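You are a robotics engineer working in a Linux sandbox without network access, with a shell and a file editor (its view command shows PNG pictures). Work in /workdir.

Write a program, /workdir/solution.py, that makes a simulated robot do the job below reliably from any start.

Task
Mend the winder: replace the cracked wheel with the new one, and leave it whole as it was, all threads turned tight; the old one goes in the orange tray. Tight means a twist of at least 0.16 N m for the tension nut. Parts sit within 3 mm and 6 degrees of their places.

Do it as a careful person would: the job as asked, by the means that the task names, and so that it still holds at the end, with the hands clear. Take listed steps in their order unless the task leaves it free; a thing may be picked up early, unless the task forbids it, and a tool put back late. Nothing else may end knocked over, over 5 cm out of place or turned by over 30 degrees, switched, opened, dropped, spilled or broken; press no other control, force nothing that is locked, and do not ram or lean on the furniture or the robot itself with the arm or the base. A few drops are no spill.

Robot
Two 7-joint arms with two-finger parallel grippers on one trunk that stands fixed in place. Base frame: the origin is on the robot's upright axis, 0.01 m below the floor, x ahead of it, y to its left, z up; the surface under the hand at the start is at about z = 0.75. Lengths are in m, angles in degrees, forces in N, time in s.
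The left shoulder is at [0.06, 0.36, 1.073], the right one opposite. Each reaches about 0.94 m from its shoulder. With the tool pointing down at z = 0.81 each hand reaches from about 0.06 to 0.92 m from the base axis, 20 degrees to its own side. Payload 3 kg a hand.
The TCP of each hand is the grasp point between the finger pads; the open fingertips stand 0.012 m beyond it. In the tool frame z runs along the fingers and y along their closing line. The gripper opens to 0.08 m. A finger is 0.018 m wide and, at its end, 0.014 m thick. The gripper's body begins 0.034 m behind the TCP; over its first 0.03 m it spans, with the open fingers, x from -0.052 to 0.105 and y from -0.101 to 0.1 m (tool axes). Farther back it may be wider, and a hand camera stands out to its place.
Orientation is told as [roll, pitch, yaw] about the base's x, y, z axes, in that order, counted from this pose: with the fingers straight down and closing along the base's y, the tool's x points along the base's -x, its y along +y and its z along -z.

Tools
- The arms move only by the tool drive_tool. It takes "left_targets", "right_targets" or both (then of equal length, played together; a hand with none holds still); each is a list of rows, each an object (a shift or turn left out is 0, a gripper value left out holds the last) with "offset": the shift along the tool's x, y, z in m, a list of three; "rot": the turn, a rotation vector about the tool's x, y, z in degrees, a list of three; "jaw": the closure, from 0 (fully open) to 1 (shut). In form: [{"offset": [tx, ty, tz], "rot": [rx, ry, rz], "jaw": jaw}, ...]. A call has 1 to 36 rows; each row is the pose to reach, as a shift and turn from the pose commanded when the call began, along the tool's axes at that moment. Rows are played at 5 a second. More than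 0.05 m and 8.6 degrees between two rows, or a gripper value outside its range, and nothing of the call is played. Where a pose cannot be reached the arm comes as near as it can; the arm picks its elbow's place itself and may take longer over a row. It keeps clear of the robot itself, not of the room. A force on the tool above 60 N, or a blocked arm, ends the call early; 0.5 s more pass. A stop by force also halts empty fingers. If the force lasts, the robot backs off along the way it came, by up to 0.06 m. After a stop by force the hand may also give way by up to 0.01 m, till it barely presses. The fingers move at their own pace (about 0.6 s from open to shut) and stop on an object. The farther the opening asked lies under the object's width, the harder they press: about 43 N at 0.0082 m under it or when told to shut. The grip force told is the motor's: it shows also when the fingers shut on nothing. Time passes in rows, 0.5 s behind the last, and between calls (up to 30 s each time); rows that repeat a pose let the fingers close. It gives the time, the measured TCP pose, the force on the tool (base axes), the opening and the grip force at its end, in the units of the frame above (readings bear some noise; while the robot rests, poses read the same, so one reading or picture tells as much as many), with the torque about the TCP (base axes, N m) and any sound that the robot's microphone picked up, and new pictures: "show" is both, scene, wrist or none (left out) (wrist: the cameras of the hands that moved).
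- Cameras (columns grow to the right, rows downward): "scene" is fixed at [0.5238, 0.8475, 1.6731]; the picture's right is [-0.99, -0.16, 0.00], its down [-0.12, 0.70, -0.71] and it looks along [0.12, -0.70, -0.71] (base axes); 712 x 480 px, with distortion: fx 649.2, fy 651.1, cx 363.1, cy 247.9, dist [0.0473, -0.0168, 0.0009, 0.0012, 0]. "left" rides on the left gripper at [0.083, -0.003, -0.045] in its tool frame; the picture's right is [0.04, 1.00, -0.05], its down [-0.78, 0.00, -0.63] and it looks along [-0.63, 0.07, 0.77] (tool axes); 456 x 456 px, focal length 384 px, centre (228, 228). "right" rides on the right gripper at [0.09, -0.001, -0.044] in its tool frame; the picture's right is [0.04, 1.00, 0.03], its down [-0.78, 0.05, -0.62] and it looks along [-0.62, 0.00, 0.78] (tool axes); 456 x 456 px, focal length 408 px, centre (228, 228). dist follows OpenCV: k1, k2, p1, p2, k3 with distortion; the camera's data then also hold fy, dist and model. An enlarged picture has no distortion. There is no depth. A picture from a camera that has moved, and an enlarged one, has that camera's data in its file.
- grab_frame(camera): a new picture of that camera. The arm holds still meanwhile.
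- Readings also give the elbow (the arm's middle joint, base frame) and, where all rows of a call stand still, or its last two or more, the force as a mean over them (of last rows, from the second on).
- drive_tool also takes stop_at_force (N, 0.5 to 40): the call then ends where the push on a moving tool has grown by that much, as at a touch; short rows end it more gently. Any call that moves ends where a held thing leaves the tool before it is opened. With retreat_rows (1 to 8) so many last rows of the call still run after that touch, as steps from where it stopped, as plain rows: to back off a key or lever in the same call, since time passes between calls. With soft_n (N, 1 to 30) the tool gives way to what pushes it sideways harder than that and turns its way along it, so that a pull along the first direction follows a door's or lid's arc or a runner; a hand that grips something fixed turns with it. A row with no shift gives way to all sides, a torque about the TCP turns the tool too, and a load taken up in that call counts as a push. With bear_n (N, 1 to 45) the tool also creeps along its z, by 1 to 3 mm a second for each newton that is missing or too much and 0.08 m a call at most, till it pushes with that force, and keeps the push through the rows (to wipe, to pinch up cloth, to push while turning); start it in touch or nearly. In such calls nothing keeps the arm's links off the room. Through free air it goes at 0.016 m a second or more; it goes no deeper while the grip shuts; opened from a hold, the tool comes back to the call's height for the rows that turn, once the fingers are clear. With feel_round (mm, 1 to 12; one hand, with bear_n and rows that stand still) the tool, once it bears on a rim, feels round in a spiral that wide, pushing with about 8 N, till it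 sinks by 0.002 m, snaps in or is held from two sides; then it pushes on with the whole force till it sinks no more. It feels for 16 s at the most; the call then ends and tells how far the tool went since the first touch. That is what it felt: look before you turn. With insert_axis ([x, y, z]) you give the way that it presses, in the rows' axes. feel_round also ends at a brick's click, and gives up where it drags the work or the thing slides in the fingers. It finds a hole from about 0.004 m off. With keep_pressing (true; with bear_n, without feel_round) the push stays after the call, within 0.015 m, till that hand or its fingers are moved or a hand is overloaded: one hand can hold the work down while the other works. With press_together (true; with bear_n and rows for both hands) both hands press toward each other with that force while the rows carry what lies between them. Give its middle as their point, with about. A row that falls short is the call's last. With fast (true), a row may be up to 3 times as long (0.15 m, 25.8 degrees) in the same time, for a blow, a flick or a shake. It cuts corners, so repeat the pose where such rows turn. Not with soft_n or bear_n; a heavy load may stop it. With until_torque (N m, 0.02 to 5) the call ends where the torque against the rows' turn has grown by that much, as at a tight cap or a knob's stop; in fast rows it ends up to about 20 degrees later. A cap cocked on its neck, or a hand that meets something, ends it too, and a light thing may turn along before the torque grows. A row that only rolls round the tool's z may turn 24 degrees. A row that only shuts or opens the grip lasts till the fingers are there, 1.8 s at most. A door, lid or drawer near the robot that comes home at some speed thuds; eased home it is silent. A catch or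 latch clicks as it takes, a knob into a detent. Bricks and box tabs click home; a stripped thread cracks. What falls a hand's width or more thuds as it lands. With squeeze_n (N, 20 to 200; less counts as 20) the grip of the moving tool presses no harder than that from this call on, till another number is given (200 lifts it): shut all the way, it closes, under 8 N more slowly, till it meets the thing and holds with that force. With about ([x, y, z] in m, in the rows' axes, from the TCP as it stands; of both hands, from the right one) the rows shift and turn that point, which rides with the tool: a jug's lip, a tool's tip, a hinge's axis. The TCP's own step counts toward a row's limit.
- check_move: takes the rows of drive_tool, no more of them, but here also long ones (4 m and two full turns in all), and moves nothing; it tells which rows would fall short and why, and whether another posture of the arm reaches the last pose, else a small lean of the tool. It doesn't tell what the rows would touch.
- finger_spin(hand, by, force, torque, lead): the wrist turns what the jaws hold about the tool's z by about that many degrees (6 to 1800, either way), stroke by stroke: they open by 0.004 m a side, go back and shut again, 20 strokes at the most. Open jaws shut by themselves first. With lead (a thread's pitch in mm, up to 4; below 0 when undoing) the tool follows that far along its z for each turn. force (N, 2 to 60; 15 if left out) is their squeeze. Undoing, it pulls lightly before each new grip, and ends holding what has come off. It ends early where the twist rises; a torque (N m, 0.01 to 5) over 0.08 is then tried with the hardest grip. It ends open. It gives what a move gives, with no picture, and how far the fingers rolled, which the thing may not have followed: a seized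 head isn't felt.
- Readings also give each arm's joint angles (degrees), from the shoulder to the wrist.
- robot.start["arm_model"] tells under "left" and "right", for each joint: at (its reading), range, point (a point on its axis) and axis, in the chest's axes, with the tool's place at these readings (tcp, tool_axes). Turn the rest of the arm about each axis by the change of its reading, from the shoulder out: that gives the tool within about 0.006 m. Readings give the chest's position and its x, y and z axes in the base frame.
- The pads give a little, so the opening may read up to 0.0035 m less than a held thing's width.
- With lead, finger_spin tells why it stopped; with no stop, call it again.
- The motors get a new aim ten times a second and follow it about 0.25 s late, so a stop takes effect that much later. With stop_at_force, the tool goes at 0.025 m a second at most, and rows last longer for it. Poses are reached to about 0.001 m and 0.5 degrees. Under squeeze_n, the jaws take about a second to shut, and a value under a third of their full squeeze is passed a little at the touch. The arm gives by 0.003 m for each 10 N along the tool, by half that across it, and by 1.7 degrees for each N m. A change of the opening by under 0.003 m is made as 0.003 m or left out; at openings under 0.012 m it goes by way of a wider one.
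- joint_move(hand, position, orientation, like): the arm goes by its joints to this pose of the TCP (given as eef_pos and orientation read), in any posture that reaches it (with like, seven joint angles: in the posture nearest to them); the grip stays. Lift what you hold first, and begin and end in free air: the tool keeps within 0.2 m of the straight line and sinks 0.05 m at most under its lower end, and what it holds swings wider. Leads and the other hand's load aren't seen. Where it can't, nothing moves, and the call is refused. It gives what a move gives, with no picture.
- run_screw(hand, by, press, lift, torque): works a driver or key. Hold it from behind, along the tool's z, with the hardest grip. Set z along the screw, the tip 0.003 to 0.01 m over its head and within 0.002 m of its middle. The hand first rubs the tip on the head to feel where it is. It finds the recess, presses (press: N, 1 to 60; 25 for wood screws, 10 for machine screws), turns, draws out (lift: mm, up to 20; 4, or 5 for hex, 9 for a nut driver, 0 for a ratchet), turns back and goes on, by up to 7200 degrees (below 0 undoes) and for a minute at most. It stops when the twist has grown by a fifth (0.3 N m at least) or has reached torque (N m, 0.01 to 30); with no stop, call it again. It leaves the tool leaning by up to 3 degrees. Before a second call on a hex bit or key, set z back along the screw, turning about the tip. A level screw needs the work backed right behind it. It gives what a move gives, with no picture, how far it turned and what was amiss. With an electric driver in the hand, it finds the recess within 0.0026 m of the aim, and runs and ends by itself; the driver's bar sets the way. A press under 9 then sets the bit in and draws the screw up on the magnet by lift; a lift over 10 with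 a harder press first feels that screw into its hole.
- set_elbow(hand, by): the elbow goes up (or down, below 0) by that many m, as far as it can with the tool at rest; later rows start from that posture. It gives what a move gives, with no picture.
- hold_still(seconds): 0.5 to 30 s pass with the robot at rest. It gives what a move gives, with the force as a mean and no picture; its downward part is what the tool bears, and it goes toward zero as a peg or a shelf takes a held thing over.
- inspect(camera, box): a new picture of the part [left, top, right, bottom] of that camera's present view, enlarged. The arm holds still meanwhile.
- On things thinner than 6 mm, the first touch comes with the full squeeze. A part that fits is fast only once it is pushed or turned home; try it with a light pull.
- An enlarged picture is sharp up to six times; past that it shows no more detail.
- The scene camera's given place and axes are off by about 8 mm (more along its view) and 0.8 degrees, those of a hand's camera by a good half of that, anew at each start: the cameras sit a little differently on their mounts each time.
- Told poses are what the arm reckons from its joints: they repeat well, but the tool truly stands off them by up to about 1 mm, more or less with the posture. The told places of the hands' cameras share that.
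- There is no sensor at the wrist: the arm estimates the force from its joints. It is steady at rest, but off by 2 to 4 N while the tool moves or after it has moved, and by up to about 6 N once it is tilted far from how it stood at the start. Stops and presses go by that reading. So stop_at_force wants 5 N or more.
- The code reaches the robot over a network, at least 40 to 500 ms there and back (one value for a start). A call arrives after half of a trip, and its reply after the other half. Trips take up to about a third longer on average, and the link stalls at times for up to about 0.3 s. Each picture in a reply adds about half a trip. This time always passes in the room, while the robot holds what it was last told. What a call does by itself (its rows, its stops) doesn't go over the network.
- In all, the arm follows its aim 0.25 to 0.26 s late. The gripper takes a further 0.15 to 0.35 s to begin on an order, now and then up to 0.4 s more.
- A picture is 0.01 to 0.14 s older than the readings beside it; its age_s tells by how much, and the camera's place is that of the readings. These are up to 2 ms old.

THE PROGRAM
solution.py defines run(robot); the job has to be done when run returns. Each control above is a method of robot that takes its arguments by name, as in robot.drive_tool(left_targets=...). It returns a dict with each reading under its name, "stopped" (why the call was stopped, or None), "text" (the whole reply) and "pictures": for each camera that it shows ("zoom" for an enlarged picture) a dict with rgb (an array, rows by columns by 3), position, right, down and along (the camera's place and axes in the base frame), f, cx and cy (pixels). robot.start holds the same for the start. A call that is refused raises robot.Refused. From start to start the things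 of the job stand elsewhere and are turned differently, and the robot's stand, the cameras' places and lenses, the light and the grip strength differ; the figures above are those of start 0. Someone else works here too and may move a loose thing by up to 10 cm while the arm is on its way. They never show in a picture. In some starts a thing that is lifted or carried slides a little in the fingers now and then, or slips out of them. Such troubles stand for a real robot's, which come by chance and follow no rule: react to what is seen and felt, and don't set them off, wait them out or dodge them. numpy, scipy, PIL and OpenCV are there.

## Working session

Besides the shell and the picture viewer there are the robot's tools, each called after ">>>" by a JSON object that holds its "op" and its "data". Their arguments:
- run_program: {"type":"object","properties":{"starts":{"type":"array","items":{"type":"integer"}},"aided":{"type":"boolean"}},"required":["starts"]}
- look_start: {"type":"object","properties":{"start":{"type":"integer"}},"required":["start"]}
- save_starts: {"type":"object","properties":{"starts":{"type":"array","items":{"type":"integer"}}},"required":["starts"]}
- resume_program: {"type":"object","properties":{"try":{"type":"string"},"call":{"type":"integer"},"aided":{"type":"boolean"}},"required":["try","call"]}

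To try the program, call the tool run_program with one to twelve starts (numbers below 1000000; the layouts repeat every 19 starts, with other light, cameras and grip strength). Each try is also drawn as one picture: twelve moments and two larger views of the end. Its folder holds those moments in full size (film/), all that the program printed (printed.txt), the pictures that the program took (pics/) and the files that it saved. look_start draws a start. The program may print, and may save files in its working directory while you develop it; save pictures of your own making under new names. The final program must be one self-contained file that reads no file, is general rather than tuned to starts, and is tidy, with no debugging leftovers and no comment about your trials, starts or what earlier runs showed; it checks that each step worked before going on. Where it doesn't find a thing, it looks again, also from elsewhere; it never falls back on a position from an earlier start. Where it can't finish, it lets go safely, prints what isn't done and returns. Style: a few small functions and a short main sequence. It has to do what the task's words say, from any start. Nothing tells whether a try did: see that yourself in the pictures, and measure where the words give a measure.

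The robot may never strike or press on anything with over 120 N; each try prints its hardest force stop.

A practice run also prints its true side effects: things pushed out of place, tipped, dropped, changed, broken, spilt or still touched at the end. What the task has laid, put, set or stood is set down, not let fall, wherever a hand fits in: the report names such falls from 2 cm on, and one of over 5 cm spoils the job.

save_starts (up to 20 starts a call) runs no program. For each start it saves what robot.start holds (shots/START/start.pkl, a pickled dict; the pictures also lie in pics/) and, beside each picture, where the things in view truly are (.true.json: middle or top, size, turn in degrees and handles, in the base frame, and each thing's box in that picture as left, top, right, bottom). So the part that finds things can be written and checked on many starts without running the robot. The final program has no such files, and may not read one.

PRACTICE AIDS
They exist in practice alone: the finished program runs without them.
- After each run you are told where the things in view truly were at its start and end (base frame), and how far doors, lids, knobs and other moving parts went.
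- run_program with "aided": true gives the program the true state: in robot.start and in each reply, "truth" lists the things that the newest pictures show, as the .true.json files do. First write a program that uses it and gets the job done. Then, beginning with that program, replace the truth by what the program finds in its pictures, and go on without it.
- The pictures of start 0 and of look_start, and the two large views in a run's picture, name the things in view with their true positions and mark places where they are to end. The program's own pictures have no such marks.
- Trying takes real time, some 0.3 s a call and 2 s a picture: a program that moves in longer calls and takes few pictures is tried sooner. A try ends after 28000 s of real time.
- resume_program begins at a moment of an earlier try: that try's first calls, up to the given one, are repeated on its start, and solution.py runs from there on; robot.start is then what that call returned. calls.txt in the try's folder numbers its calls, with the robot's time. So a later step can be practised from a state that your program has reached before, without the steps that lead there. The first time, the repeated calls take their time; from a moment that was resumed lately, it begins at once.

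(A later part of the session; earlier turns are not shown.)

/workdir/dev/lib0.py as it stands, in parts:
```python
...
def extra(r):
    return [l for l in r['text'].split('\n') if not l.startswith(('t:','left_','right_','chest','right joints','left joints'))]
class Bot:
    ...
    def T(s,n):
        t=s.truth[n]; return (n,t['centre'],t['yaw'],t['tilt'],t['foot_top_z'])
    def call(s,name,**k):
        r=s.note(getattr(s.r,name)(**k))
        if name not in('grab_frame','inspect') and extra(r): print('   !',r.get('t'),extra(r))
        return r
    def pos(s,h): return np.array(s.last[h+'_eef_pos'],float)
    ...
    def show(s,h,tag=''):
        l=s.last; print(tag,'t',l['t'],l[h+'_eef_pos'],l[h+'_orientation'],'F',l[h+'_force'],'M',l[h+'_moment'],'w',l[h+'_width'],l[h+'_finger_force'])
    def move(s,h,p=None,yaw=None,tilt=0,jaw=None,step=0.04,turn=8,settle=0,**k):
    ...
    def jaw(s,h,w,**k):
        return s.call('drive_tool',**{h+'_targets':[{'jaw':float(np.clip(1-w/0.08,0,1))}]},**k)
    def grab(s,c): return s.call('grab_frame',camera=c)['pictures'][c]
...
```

View /workdir/dev/m.png

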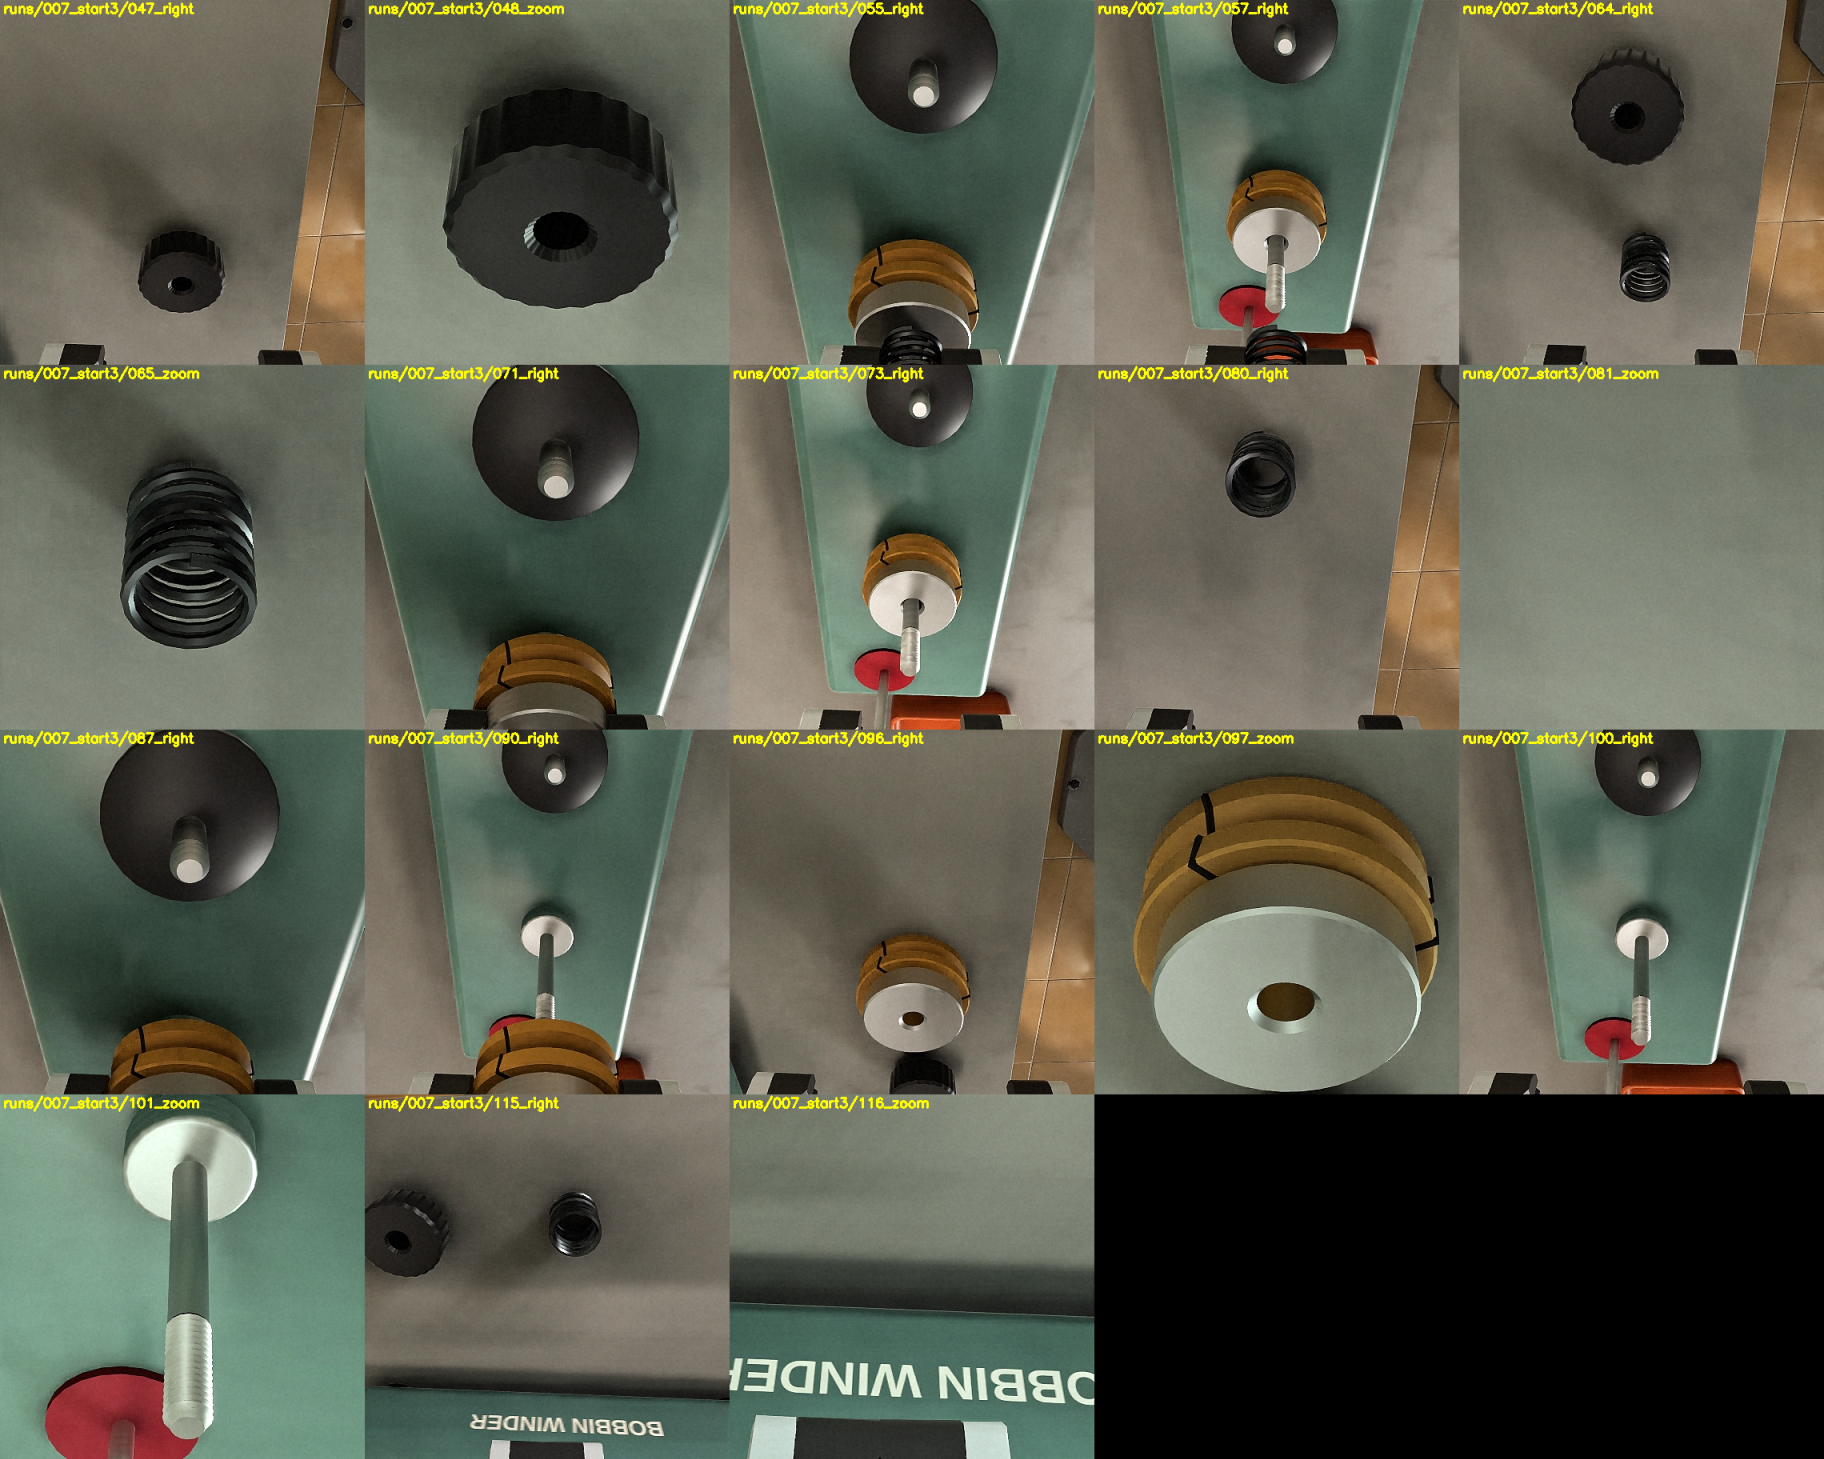

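```bash
cd /workdir; tail -2 runs/007_start3/calls.txt; sed -i "s/print('   !',r.get('t'),extra(r))/print('   !',r.get('t'),[x[:110] for x in extra(r)])/" dev/lib0.py; cat dev/lib0.py - > solution.py <<'E'
def run(robot):
    b=Bot(robot); T=b.T
    h='right'
    s=1.053; z0=0.7473; A=np.array([0.6662,-0.0319,0]); N=np.array([0.602,-0.227,0])
    b.move(h,N+Z*(z0+0.135),-6,jaw=0.25); b.move(h,N+Z*(z0+0.018),settle=2); b.jaw(h,0,squeeze_n=20); b.show(h,'c1'); b.jaw(h,0.056)
    b.move(h,N+Z*(z0+0.018),84,settle=2); b.jaw(h,0,squeeze_n=30); b.show(h,'c2'); b.grab(h); print(T('new wheel'))
    b.move(h,N+Z*(z0+0.135)); b.move(h,A+Z*(z0+0.135),84,settle=2)
    top=z0+0.1054+0.018
    for d in [(0,0),(1,0),(0,1),(1.5,0),(0,1.5),(2,0),(0,2),(3,0),(0,3)]:
        P=A+[d[0]/1000,d[1]/1000,0]
        b.move(h,P+Z*(top+0.004),84,settle=2);b.move(h,P+Z*(top+0.004),84,settle=2); b.show(h,f'pre {d}')
        b.move(h,P+Z*(top-0.012),84,step=0.002,stop_at_force=5); b.show(h,'in '); print('   depth',round(top-b.pos(h)[2],4))
        b.move(h,b.pos(h)*[1,1,0]+Z*(top+0.004),84)
    b.grab(h); print(T('new wheel'),T('bobbin winder'))
    for d in [(3,0),(0,3)]:
        P=A+[d[0]/1000,d[1]/1000,0]
        b.move(h,P+Z*(top+0.002),84,settle=2)
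        r=b.call('drive_tool',right_targets=[{}]*3,bear_n=5,feel_round=5); b.show(h,'felt'); print(extra(r))
        b.grab(h); print(T('new wheel'),T('bobbin winder'))
        b.move(h,b.pos(h)*[1,1,0]+Z*(top+0.004),84)
E
```

```text
103 320.8 s drive_tool
104 322.1 s drive_tool
```

>>> {"op": "resume_program", "data": {"try": "runs/007_start3", "call": 104, "aided": true}}

```text
start 3: the program ran to its end; ended at 424 s after 54 calls; force stops 1, the hardest at 77 N; side effects: winder wheel is still touched; picture: runs/008_start3/film.png
truly, at the start (base frame, m): bobbin winder middle [0.667, -0.032, 0.8], turned -96.0 degrees; new wheel middle [0.602, -0.227, 0.754], turned 111.0 degrees; pressure disc middle [0.667, -0.032, 0.818], turned -96.0 degrees; tension spring middle [0.667, -0.032, 0.832], turned -96.0 degrees; tension nut middle [0.667, -0.032, 0.85], turned -96.0 degrees; cracked wheel middle [0.667, -0.032, 0.807], turned -96.0 degrees; orange tray top [0.654, 0.175, 0.751], turned -96.0 degrees; orange tray middle [0.654, 0.175, 0.76], turned -96.0 degrees; binding nut middle [0.623, 0.404, 0.77], turned -113.0 degrees; binding strip middle [0.729, 0.36, 0.766], turned -113.0 degrees; card rest middle [0.697, 0.42, 0.755], turned -113.0 degrees; cream cotton swatch middle [0.657, 0.483, 0.764], turned -113.0 degrees; purple lining swatch middle [0.794, 0.426, 0.764], turned -113.0 degrees
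truly, at the end (base frame, m): bobbin winder middle [0.514, -0.145, 0.807], turned -101.0 degrees; new wheel middle [0.666, -0.029, 0.862], turned 111.0 degrees; pressure disc middle [0.53, 0.042, 0.751], turned -96.0 degrees; cracked wheel middle [0.512, -0.146, 0.815], turned -172.0 degrees; orange tray top [0.654, 0.175, 0.751], turned -96.0 degrees; orange tray middle [0.654, 0.175, 0.76], turned -96.0 degrees; leaflet middle [0.969, 0.089, 0.889], turned -102.0 degrees; binding nut middle [0.623, 0.404, 0.77], turned -113.0 degrees; cream cotton swatch middle [0.657, 0.483, 0.764], turned -113.0 degrees; card rest middle [0.697, 0.42, 0.755], turned -113.0 degrees; binding strip middle [0.729, 0.36, 0.766], turned -113.0 degrees
 [0.1, 1.1, 1.9] M [-0.18, -0.04, -0.06] w 0.039 28.5
   depth 0.0121
   ! 378.2 ['stops so far: 1, the hardest at 77 N']
   ! 379.4 ['stops so far: 1, the hardest at 77 N']
   ! 380.7 ['stops so far: 1, the hardest at 77 N']
pre (0, 2) t 380.7 [0.6657, -0.0299, 0.8748] [-0.1, 0.1, 83.9] F [-0.7, 0.2, -0.6] M [-0.11, -0.18, -0.26] w 0.039 27.5
   ! 383.0 ['stops so far: 1, the hardest at 77 N']
in  t 383.0 [0.6665, -0.0294, 0.8591] [0.0, 0.1, 83.9] F [-0.9, 0.8, 1.5] M [-0.15, 0.04, -0.09] w 0.039 28.4
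   depth 0.0116
   ! 383.8 ['stops so far: 1, the hardest at 77 N']
   ! 384.9 ['stops so far: 1, the hardest at 77 N']
   ! 386.1 ['stops so far: 1, the hardest at 77 N']
pre (3, 0) t 386.1 [0.6693, -0.0322, 0.8751] [0.4, -0.1, 83.9] F [-2.0, 1.2, 0.2] M [-0.22, -0.49, -0.14] w 0.039 28.2
   ! 388.4 ['stops so far: 1, the hardest at 77 N']
in  t 388.4 [0.6693, -0.0306, 0.8582] [0.0, 0.1, 83.9] F [-1.8, -1.3, 1.8] M [0.02, -0.26, -0.16] w 0.039 28.5
   depth 0.0125
   ! 389.1 ['stops so far: 1, the hardest at 77 N']
   ! 390.3 ['stops so far: 1, the hardest at 77 N']
   ! 391.4 ['stops so far: 1, the hardest at 77 N']
pre (0, 3) t 391.4 [0.6665, -0.0296, 0.875] [0.0, 0.1, 83.9] F [-1.9, 1.3, 0.5] M [-0.13, -0.4, -0.12] w 0.039 28.5
   ! 393.8 ['stops so far: 1, the hardest at 77 N']
in  t 393.8 [0.6666, -0.0281, 0.8592] [0.0, 0.1, 83.9] F [-1.9, 0.5, 2.7] M [-0.08, -0.18, -0.11] w 0.039 28.2
   depth 0.0115
   ! 394.5 ['stops so far: 1, the hardest at 77 N']
('new wheel', [0.666, -0.028, 0.862], 111.0, 1, [0.855, 0.869]) ('bobbin winder', [0.514, -0.145, 0.807], -101.0, 7, [0.742, 0.872])
   ! 395.8 ['stops so far: 1, the hardest at 77 N']
   ! 408.3 ['stops so far: 1, the hardest at 77 N']
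felt t 408.3 [0.6694, -0.0313, 0.7934] [-0.2, -0.3, 84.4] F [-0.7, -0.4, 1.6] M [-0.16, -0.26, 0.01] w 0.039 28.9
['stops so far: 1, the hardest at 77 N']
('new wheel', [0.669, -0.032, 0.782], 112.0, 1, [0.775, 0.789]) ('bobbin winder', [0.514, -0.145, 0.807], -101.0, 7, [0.742, 0.872])
   ! 409.5 ['stops so far: 1, the hardest at 77 N']
   ! 410.7 ['stops so far: 1, the hardest at 77 N']
   ! 423.2 ['stops so far: 1, the hardest at 77 N']
felt t 423.2 [0.6661, -0.0295, 0.7933] [-0.2, 0.0, 83.6] F [0.3, -0.5, 2.1] M [-0.01, -0.05, -0.12] w 0.039 28.6
['stops so far: 1, the hardest at 77 N']
('new wheel', [0.666, -0.03, 0.781], 111.0, 1, [0.774, 0.789]) ('bobbin winder', [0.514, -0.145, 0.807], -101.0, 7, [0.742, 0.872])
   ! 424.4 ['stops so far: 1, the hardest at 77 N']
```

```bash
cd /workdir; grep -v "\['stops so far" runs/008_start3/printed.txt | head -24 | cut -c1-260; sed -i "s/'right joints','left joints'/'right joints','left joints','stops so'/" dev/lib0.py
```

```text
c1 t 336.4 [0.6016, -0.2274, 0.7655] [-0.1, 0.0, -5.7] F [-2.5, 0.5, 1.1] M [-0.1, -0.36, -0.03] w 0.0392 20.4
c2 t 342.5 [0.602, -0.2271, 0.7657] [0.6, -0.1, 84.0] F [-0.9, 1.0, 5.1] M [0.01, -0.05, -0.25] w 0.039 28.4
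('new wheel', [0.602, -0.227, 0.754], 111.0, 0, [0.747, 0.761])
pre (0, 0) t 348.2 [0.6663, -0.0317, 0.8748] [0.2, 0.3, 84.0] F [0.3, -0.7, 0.3] M [-0.08, -0.05, -0.05] w 0.039 28.9
in  t 350.6 [0.6665, -0.0318, 0.8585] [-0.1, -0.1, 84.0] F [-1.5, 0.6, 1.7] M [-0.06, -0.12, -0.2] w 0.039 28.4
   depth 0.0122
pre (1, 0) t 353.6 [0.6678, -0.0313, 0.8753] [0.2, 0.3, 84.0] F [-1.6, 0.3, 0.6] M [-0.02, -0.34, -0.3] w 0.039 28.7
in  t 355.9 [0.6672, -0.0326, 0.8587] [0.0, -0.1, 84.0] F [-2.5, -0.1, 1.6] M [-0.09, -0.43, -0.12] w 0.039 28.4
   depth 0.012
pre (0, 1) t 359.0 [0.6666, -0.0305, 0.875] [0.0, -0.1, 84.0] F [-2.0, -0.1, -1.1] M [-0.03, -0.35, -0.31] w 0.039 28.4
in  t 361.4 [0.6655, -0.0308, 0.859] [0.0, -0.1, 84.0] F [-3.1, 1.2, 2.7] M [-0.11, -0.24, -0.22] w 0.039 28.0
   depth 0.0117
pre (1.5, 0) t 364.4 [0.6681, -0.0319, 0.8754] [0.0, -0.1, 84.0] F [-2.1, 0.2, 1.1] M [-0.15, -0.31, -0.24] w 0.039 28.4
in  t 366.8 [0.6676, -0.0321, 0.8581] [0.0, -0.1, 84.0] F [-0.7, -0.3, 1.9] M [-0.13, -0.2, -0.1] w 0.039 28.7
   depth 0.0126
pre (0, 1.5) t 369.8 [0.6661, -0.0301, 0.8753] [0.0, -0.1, 84.0] F [-0.4, -0.8, 0.4] M [0.01, -0.01, -0.14] w 0.039 28.3
in  t 372.2 [0.6663, -0.0303, 0.8584] [-0.1, 0.3, 84.0] F [-0.6, -0.9, 1.7] M [0.08, -0.22, -0.04] w 0.039 27.8
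   depth 0.0123
pre (2, 0) t 375.4 [0.6684, -0.0321, 0.8742] [0.1, -0.3, 84.0] F [-1.5, -0.1, 1.5] M [-0.02, -0.49, -0.18] w 0.039 28.5
in  t 377.5 [0.6679, -0.0318, 0.8586] [0.0, 0.1, 83.9] F [0.1, 1.1, 1.9] M [-0.18, -0.04, -0.06] w 0.039 28.5
   depth 0.0121
pre (0, 2) t 380.7 [0.6657, -0.0299, 0.8748] [-0.1, 0.1, 83.9] F [-0.7, 0.2, -0.6] M [-0.11, -0.18, -0.26] w 0.039 27.5
in  t 383.0 [0.6665, -0.0294, 0.8591] [0.0, 0.1, 83.9] F [-0.9, 0.8, 1.5] M [-0.15, 0.04, -0.09] w 0.039 28.4
   depth 0.0116
```

View /workdir/runs/008_start3/film.png

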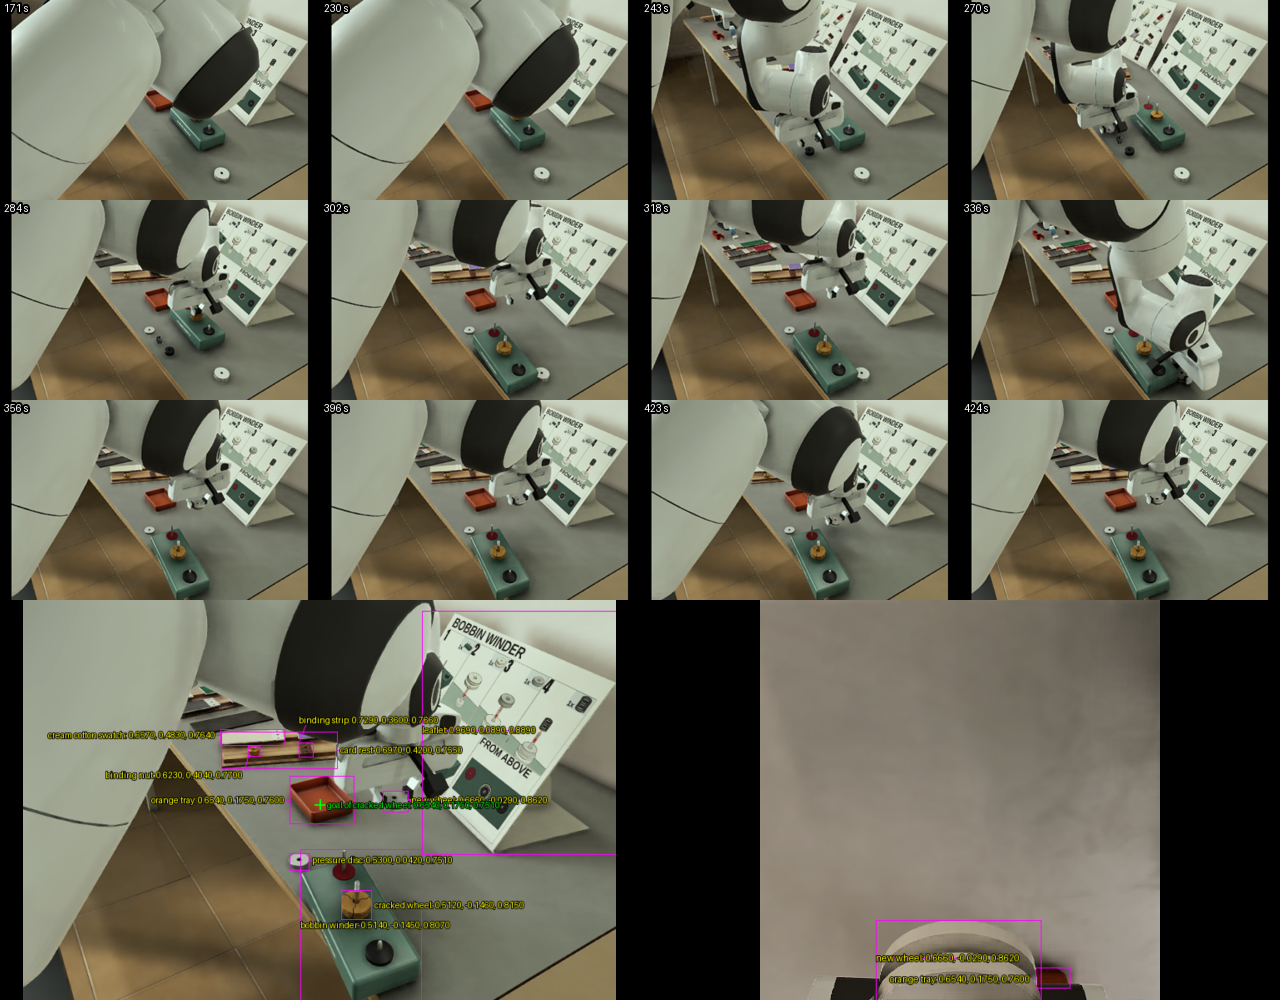

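```bash
cd /workdir && paste runs/007_start3/calls.txt runs/008_start3/calls.txt | sed -n '26,82p' | awk '{print $1,$2,$4,$6}' | paste - - - ; ls runs/008_start3/pics | tr '\n' ' ' | sed 's/[0-9a-z_]*.json//g'
```

```text
26 230.5 grab_frame 230.5	27 231.5 drive_tool 231.5	28 231.5 grab_frame 231.5
29 236.1 drive_tool 236.1	30 237.4 drive_tool 237.4	31 238.6 drive_tool 238.6
32 240.5 drive_tool 240.5	33 241.6 drive_tool 241.6	34 242.6 drive_tool 242.6
35 242.6 grab_frame 242.6	36 242.7 inspect 242.7	37 243.9 drive_tool 243.9
38 245.2 drive_tool 245.2	39 246.3 drive_tool 246.3	40 247.9 drive_tool 247.9
41 249.7 drive_tool 249.7	42 249.7 grab_frame 249.7	43 251.5 drive_tool 251.5
44 251.5 grab_frame 251.5	45 253.0 drive_tool 253.0	46 254.2 drive_tool 254.2
47 255.9 drive_tool 255.9	48 257.0 drive_tool 257.0	49 257.8 drive_tool 257.8
50 257.8 grab_frame 257.8	51 257.9 inspect 257.9	52 258.9 drive_tool 258.9
53 260.2 drive_tool 260.2	54 261.4 drive_tool 261.4	55 263.1 drive_tool 263.1
56 265.1 drive_tool 265.1	57 265.1 grab_frame 265.1	58 267.0 drive_tool 267.1
59 267.0 grab_frame 267.1	60 268.4 drive_tool 268.5	61 269.6 drive_tool 269.7
62 271.5 drive_tool 271.0	63 272.6 drive_tool 272.2	64 273.6 drive_tool 273.1
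65 273.6 grab_frame 273.2	66 273.7 inspect 273.2	67 274.9 drive_tool 274.4
68 276.2 drive_tool 276.5	69 277.4 drive_tool 278.4	70 279.5 drive_tool 280.6
71 281.9 drive_tool 284.4	72 281.9 grab_frame 284.4	73 284.1 drive_tool 286.6
74 284.1 grab_frame 286.7	75 285.7 drive_tool 288.4	76 286.9 drive_tool 289.7
77 288.5 drive_tool 290.7	78 289.6 drive_tool 291.9	79 290.4 drive_tool 292.6
80 290.4 grab_frame 292.6	81 290.5 inspect 292.7	82 291.5 drive_tool 293.7
 131_right.png  172_right.png  176_right.png  181_right.png 
```

```bash
cd /workdir; cat > dev/aided1.py <<'E'
PART={'tension nut':(0.028,0.015,0.090,0.013),'tension spring':(0.0165,0.018,0.072,0.015),'pressure disc':(0.032,0.008,0.064,0.0131),'cracked wheel':(0.038,0.013,0.051,0.0185),'new wheel':(0.038,0.013,0.051,0.0185)}
def clearance(pts,p,yaw,w):
    c,s=np.cos(np.radians(yaw)),np.sin(np.radians(yaw)); d=pts-p
    x=-(d[:,0]*c+d[:,1]*s); y=-d[:,0]*s+d[:,1]*c; best=1
    for x0,x1,yy,zb in[(-.011,.011,w/2+.018,-.012),(-.052,.035,.101,.034),(0,.11,.022,.030)]:
        best=min(best,np.sqrt(np.maximum(0,np.maximum(x0-x,x-x1))**2+np.maximum(0,abs(y)-yy)**2+np.maximum(0,zb-d[:,2])**2).min())
    return best
def run(robot):
    b=Bot(robot); T=b.T; t00=time.time()
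    C=lambda n:np.array(b.truth[n]['centre'])
    w=b.truth['bobbin winder']; s=w['size'][0]/0.19; z0=w['foot_top_z'][0]
    h='left' if w['centre'][1]>0 else 'right'
    S=np.array([0.06,0.36 if h=='left' else -0.36,0])
    reach=lambda p:np.linalg.norm((p-S)[:2])
    if max(reach(C('new wheel')),reach(C('orange tray')))>0.78:
        h='right' if h=='left' else 'left'; S[1]*=-1
    print('hand',h,'s',s,'z0',z0)
    seen={}
    def look(tag,cam=None):
        b.grab(cam or h)
        for n,t in b.truth.items():
            c=np.array(t['centre'])
            if n in seen and np.linalg.norm(c-seen[n])>0.0015: print('    moved',tag,T(n),'tcp-c',np.round(b.pos(h)-c,4))
            seen[n]=c
    look('start','scene')
    def obst(skip=None):
        P=[]
        for n,t in b.truth.items():
            if n==skip or n=='leaflet': continue
            a=np.radians(t['yaw']); u=np.array([np.cos(a),np.sin(a),0]); v=np.array([-u[1],u[0],0]); c=np.array(t['centre'])*[1,1,0]
            top=t['foot_top_z'][1]
            if n=='bobbin winder':
                top=z0+0.046*s
                P+=[c+Z*(z0+0.1*s),c-u*0.062*s+Z*(z0+0.09*s),c+u*0.062*s+Z*(z0+0.07*s)]
            P+=[c+u*i*t['size'][0]+v*j*t['size'][1]+Z*top for i in np.linspace(-.5,.5,9) for j in np.linspace(-.5,.5,7)]
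        return np.array(P)
    def bestyaw(p,n,pair=False):
        az=b.az(h,p); O=obst(n); sg=1 if h=='right' else -1
        ys=az+sg*np.arange(-100,101,10.)
        f=lambda y:min(clearance(O,p,y,0.056),0.02)-abs(y-az)*2e-5
        if pair:
            y=max(ys[:-9],key=lambda y:min(f(y),f(y+sg*90))); return sorted([y,y+sg*90],key=f)
        return max(ys,key=f)
    high=z0+0.14
    def over(p,yaw,jaw=None):
        if b.pos(h)[2]<high-0.005: b.move(h,b.pos(h)*[1,1,0]+Z*high)
        b.move(h,p*[1,1,0]+Z*high,yaw,jaw=jaw)
    def held(n): return b.last[h+'_finger_force']>5 and b.last[h+'_width']>0.012
    def wyaw():
        az=b.az(h,C('bobbin winder')); y=b.truth['bobbin winder']['yaw']+90
        return y
    def pick(n):
        D,H,seat,g=PART[n]
        for k in range(4):
            look('prepick','scene'); c=C(n)
            on=np.linalg.norm((c-C('bobbin winder'))[:2])<0.006
            if b.truth[n]['tilt'] not in(0,1,2,179,180): print('TILTED',T(n))
            ys=[wyaw()] if on else bestyaw(c,n,True)
            for y in ys:
                over(c,y,1-(D*s+0.016)/0.08); look('over'); 
                if np.linalg.norm(C(n)-c)>0.004: print('   MOVED'); break
                c=C(n); p=c*[1,1,0]+Z*(b.truth[n]['foot_top_z'][0]+g*(s if 'wheel' in n else 1))
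                b.move(h,p+Z*0.012,y,settle=1); b.move(h,p,y,step=0.004,stop_at_force=8)
                b.jaw(h,0,squeeze_n=25); b.show(h,'grip '+n)
                if y!=ys[-1]: b.jaw(h,D*s+0.016)
            else:
                look('gripped')
                b.move(h,b.pos(h)*[1,1,0]+Z*high,step=0.006 if on else 0.03,**({'stop_at_force':10} if on else {})); b.show(h,'lifted'); look('lifted')
                if held(n): return True
        return False
    def put(n,p,zs):
        D,H,seat,g=PART[n]; g*=s if 'wheel' in n else 1
        p=p*[1,1,0]+Z*(zs+g); y=bestyaw(p,n); over(p,y); look('carried')
        if not held(n): return False
        b.move(h,p+Z*0.008,y); b.move(h,p-Z*0.005,y,step=0.002,stop_at_force=5); b.show(h,'put '+n)
        ok=held(n); b.jaw(h,D*s+0.012); b.move(h,p+Z*0.05); look('put'); return ok
    def spot():
        O=obst(); K=np.array([C(n) for n in('bobbin winder','orange tray')]+[N0])
        G=[np.array([x,y,z0+0.013]) for x in np.arange(K[:,0].min()-0.02,K[:,0].max()+0.03,0.015) for y in np.arange(K[:,1].min()-0.06,K[:,1].max(),0.015)]
        f=lambda p:min(0.012,min(max(clearance(O,p,b.az(h,p)+a+d,0.07) for d in(0,180) if abs(a+d)<=100) for a in(0,-90)))-0.01*np.linalg.norm(p-K[0])
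        return max([p for p in G if reach(p)<0.76],key=f)
    def fit(n):
        D,H,seat,g=PART[n]; g*=s if 'wheel' in n else 1
        A=C('bobbin winder')*[1,1,0]; y=wyaw(); over(A,y); look('carried')
        if not held(n): return False
        A=C('bobbin winder')*[1,1,0]
        b.move(h,A+Z*(z0+0.1*s+g+0.004),y,settle=2); b.show(h,'prefit')
        b.move(h,A+Z*(z0+seat*s+g-0.002),y,step=0.003,stop_at_force=5); b.show(h,'fit '+n); print('   above seat',round(b.pos(h)[2]-(z0+seat*s+g),4)); look('fit')
        if n!='tension nut' and b.pos(h)[2]>z0+0.095*s+g:
            r=b.call('drive_tool',**{h+'_targets':[{}]*3},bear_n=5,feel_round=5); b.show(h,'felt'); print(extra(r)); look('felt')
            b.move(h,b.pos(h)*[1,1,0]+Z*(z0+seat*s+g-0.002),y,step=0.003,stop_at_force=5)
        ok=held(n)
        if n!='tension nut': b.jaw(h,D*s+0.012); over(A,y); look('fitted')
        return ok
    N0=C('new wheel')
    c=C('tension nut'); over(c,wyaw(),0.42); look('over'); c=C('tension nut')
    p=c*[1,1,0]+Z*(z0+0.09*s+0.013)
    b.move(h,p,settle=2)
    for i in range(3):
        r=b.call('finger_spin',hand=h,by=-1800,lead=-1.0,force=25); b.show(h,'spin'); look('spin')
        if held(0): break
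    print('real',time.time()-t00)
    b.move(h,b.pos(h)*[1,1,0]+Z*high); look('nut up')
    for n in['tension nut','tension spring','pressure disc','cracked wheel']:
        for k in range(3):
            if not(n=='tension nut' and k==0 and held(n)) and not pick(n): return
            if n=='cracked wheel':
                if put(n,C('orange tray'),z0+0.004): break
            elif put(n,spot(),z0): break
    for n in['new wheel','pressure disc','tension spring','tension nut']:
        for k in range(3):
            if not pick(n): return
            if fit(n): break
    print('real',time.time()-t00)
    for i in range(3):
        r=b.call('finger_spin',hand=h,by=1800,lead=1.0,force=25,torque=0.25); b.show(h,'spin'); print(extra(r)); look('spin'); print(T('tension nut'),T('bobbin winder'))
        if r['stopped']: break
    b.move(h,b.pos(h)+Z*0.12); look('end','scene')
    for n in PART: print(T(n))
    print('real',time.time()-t00)
E
cat dev/lib0.py dev/aided1.py > solution.py
```

```text
(no output)
```

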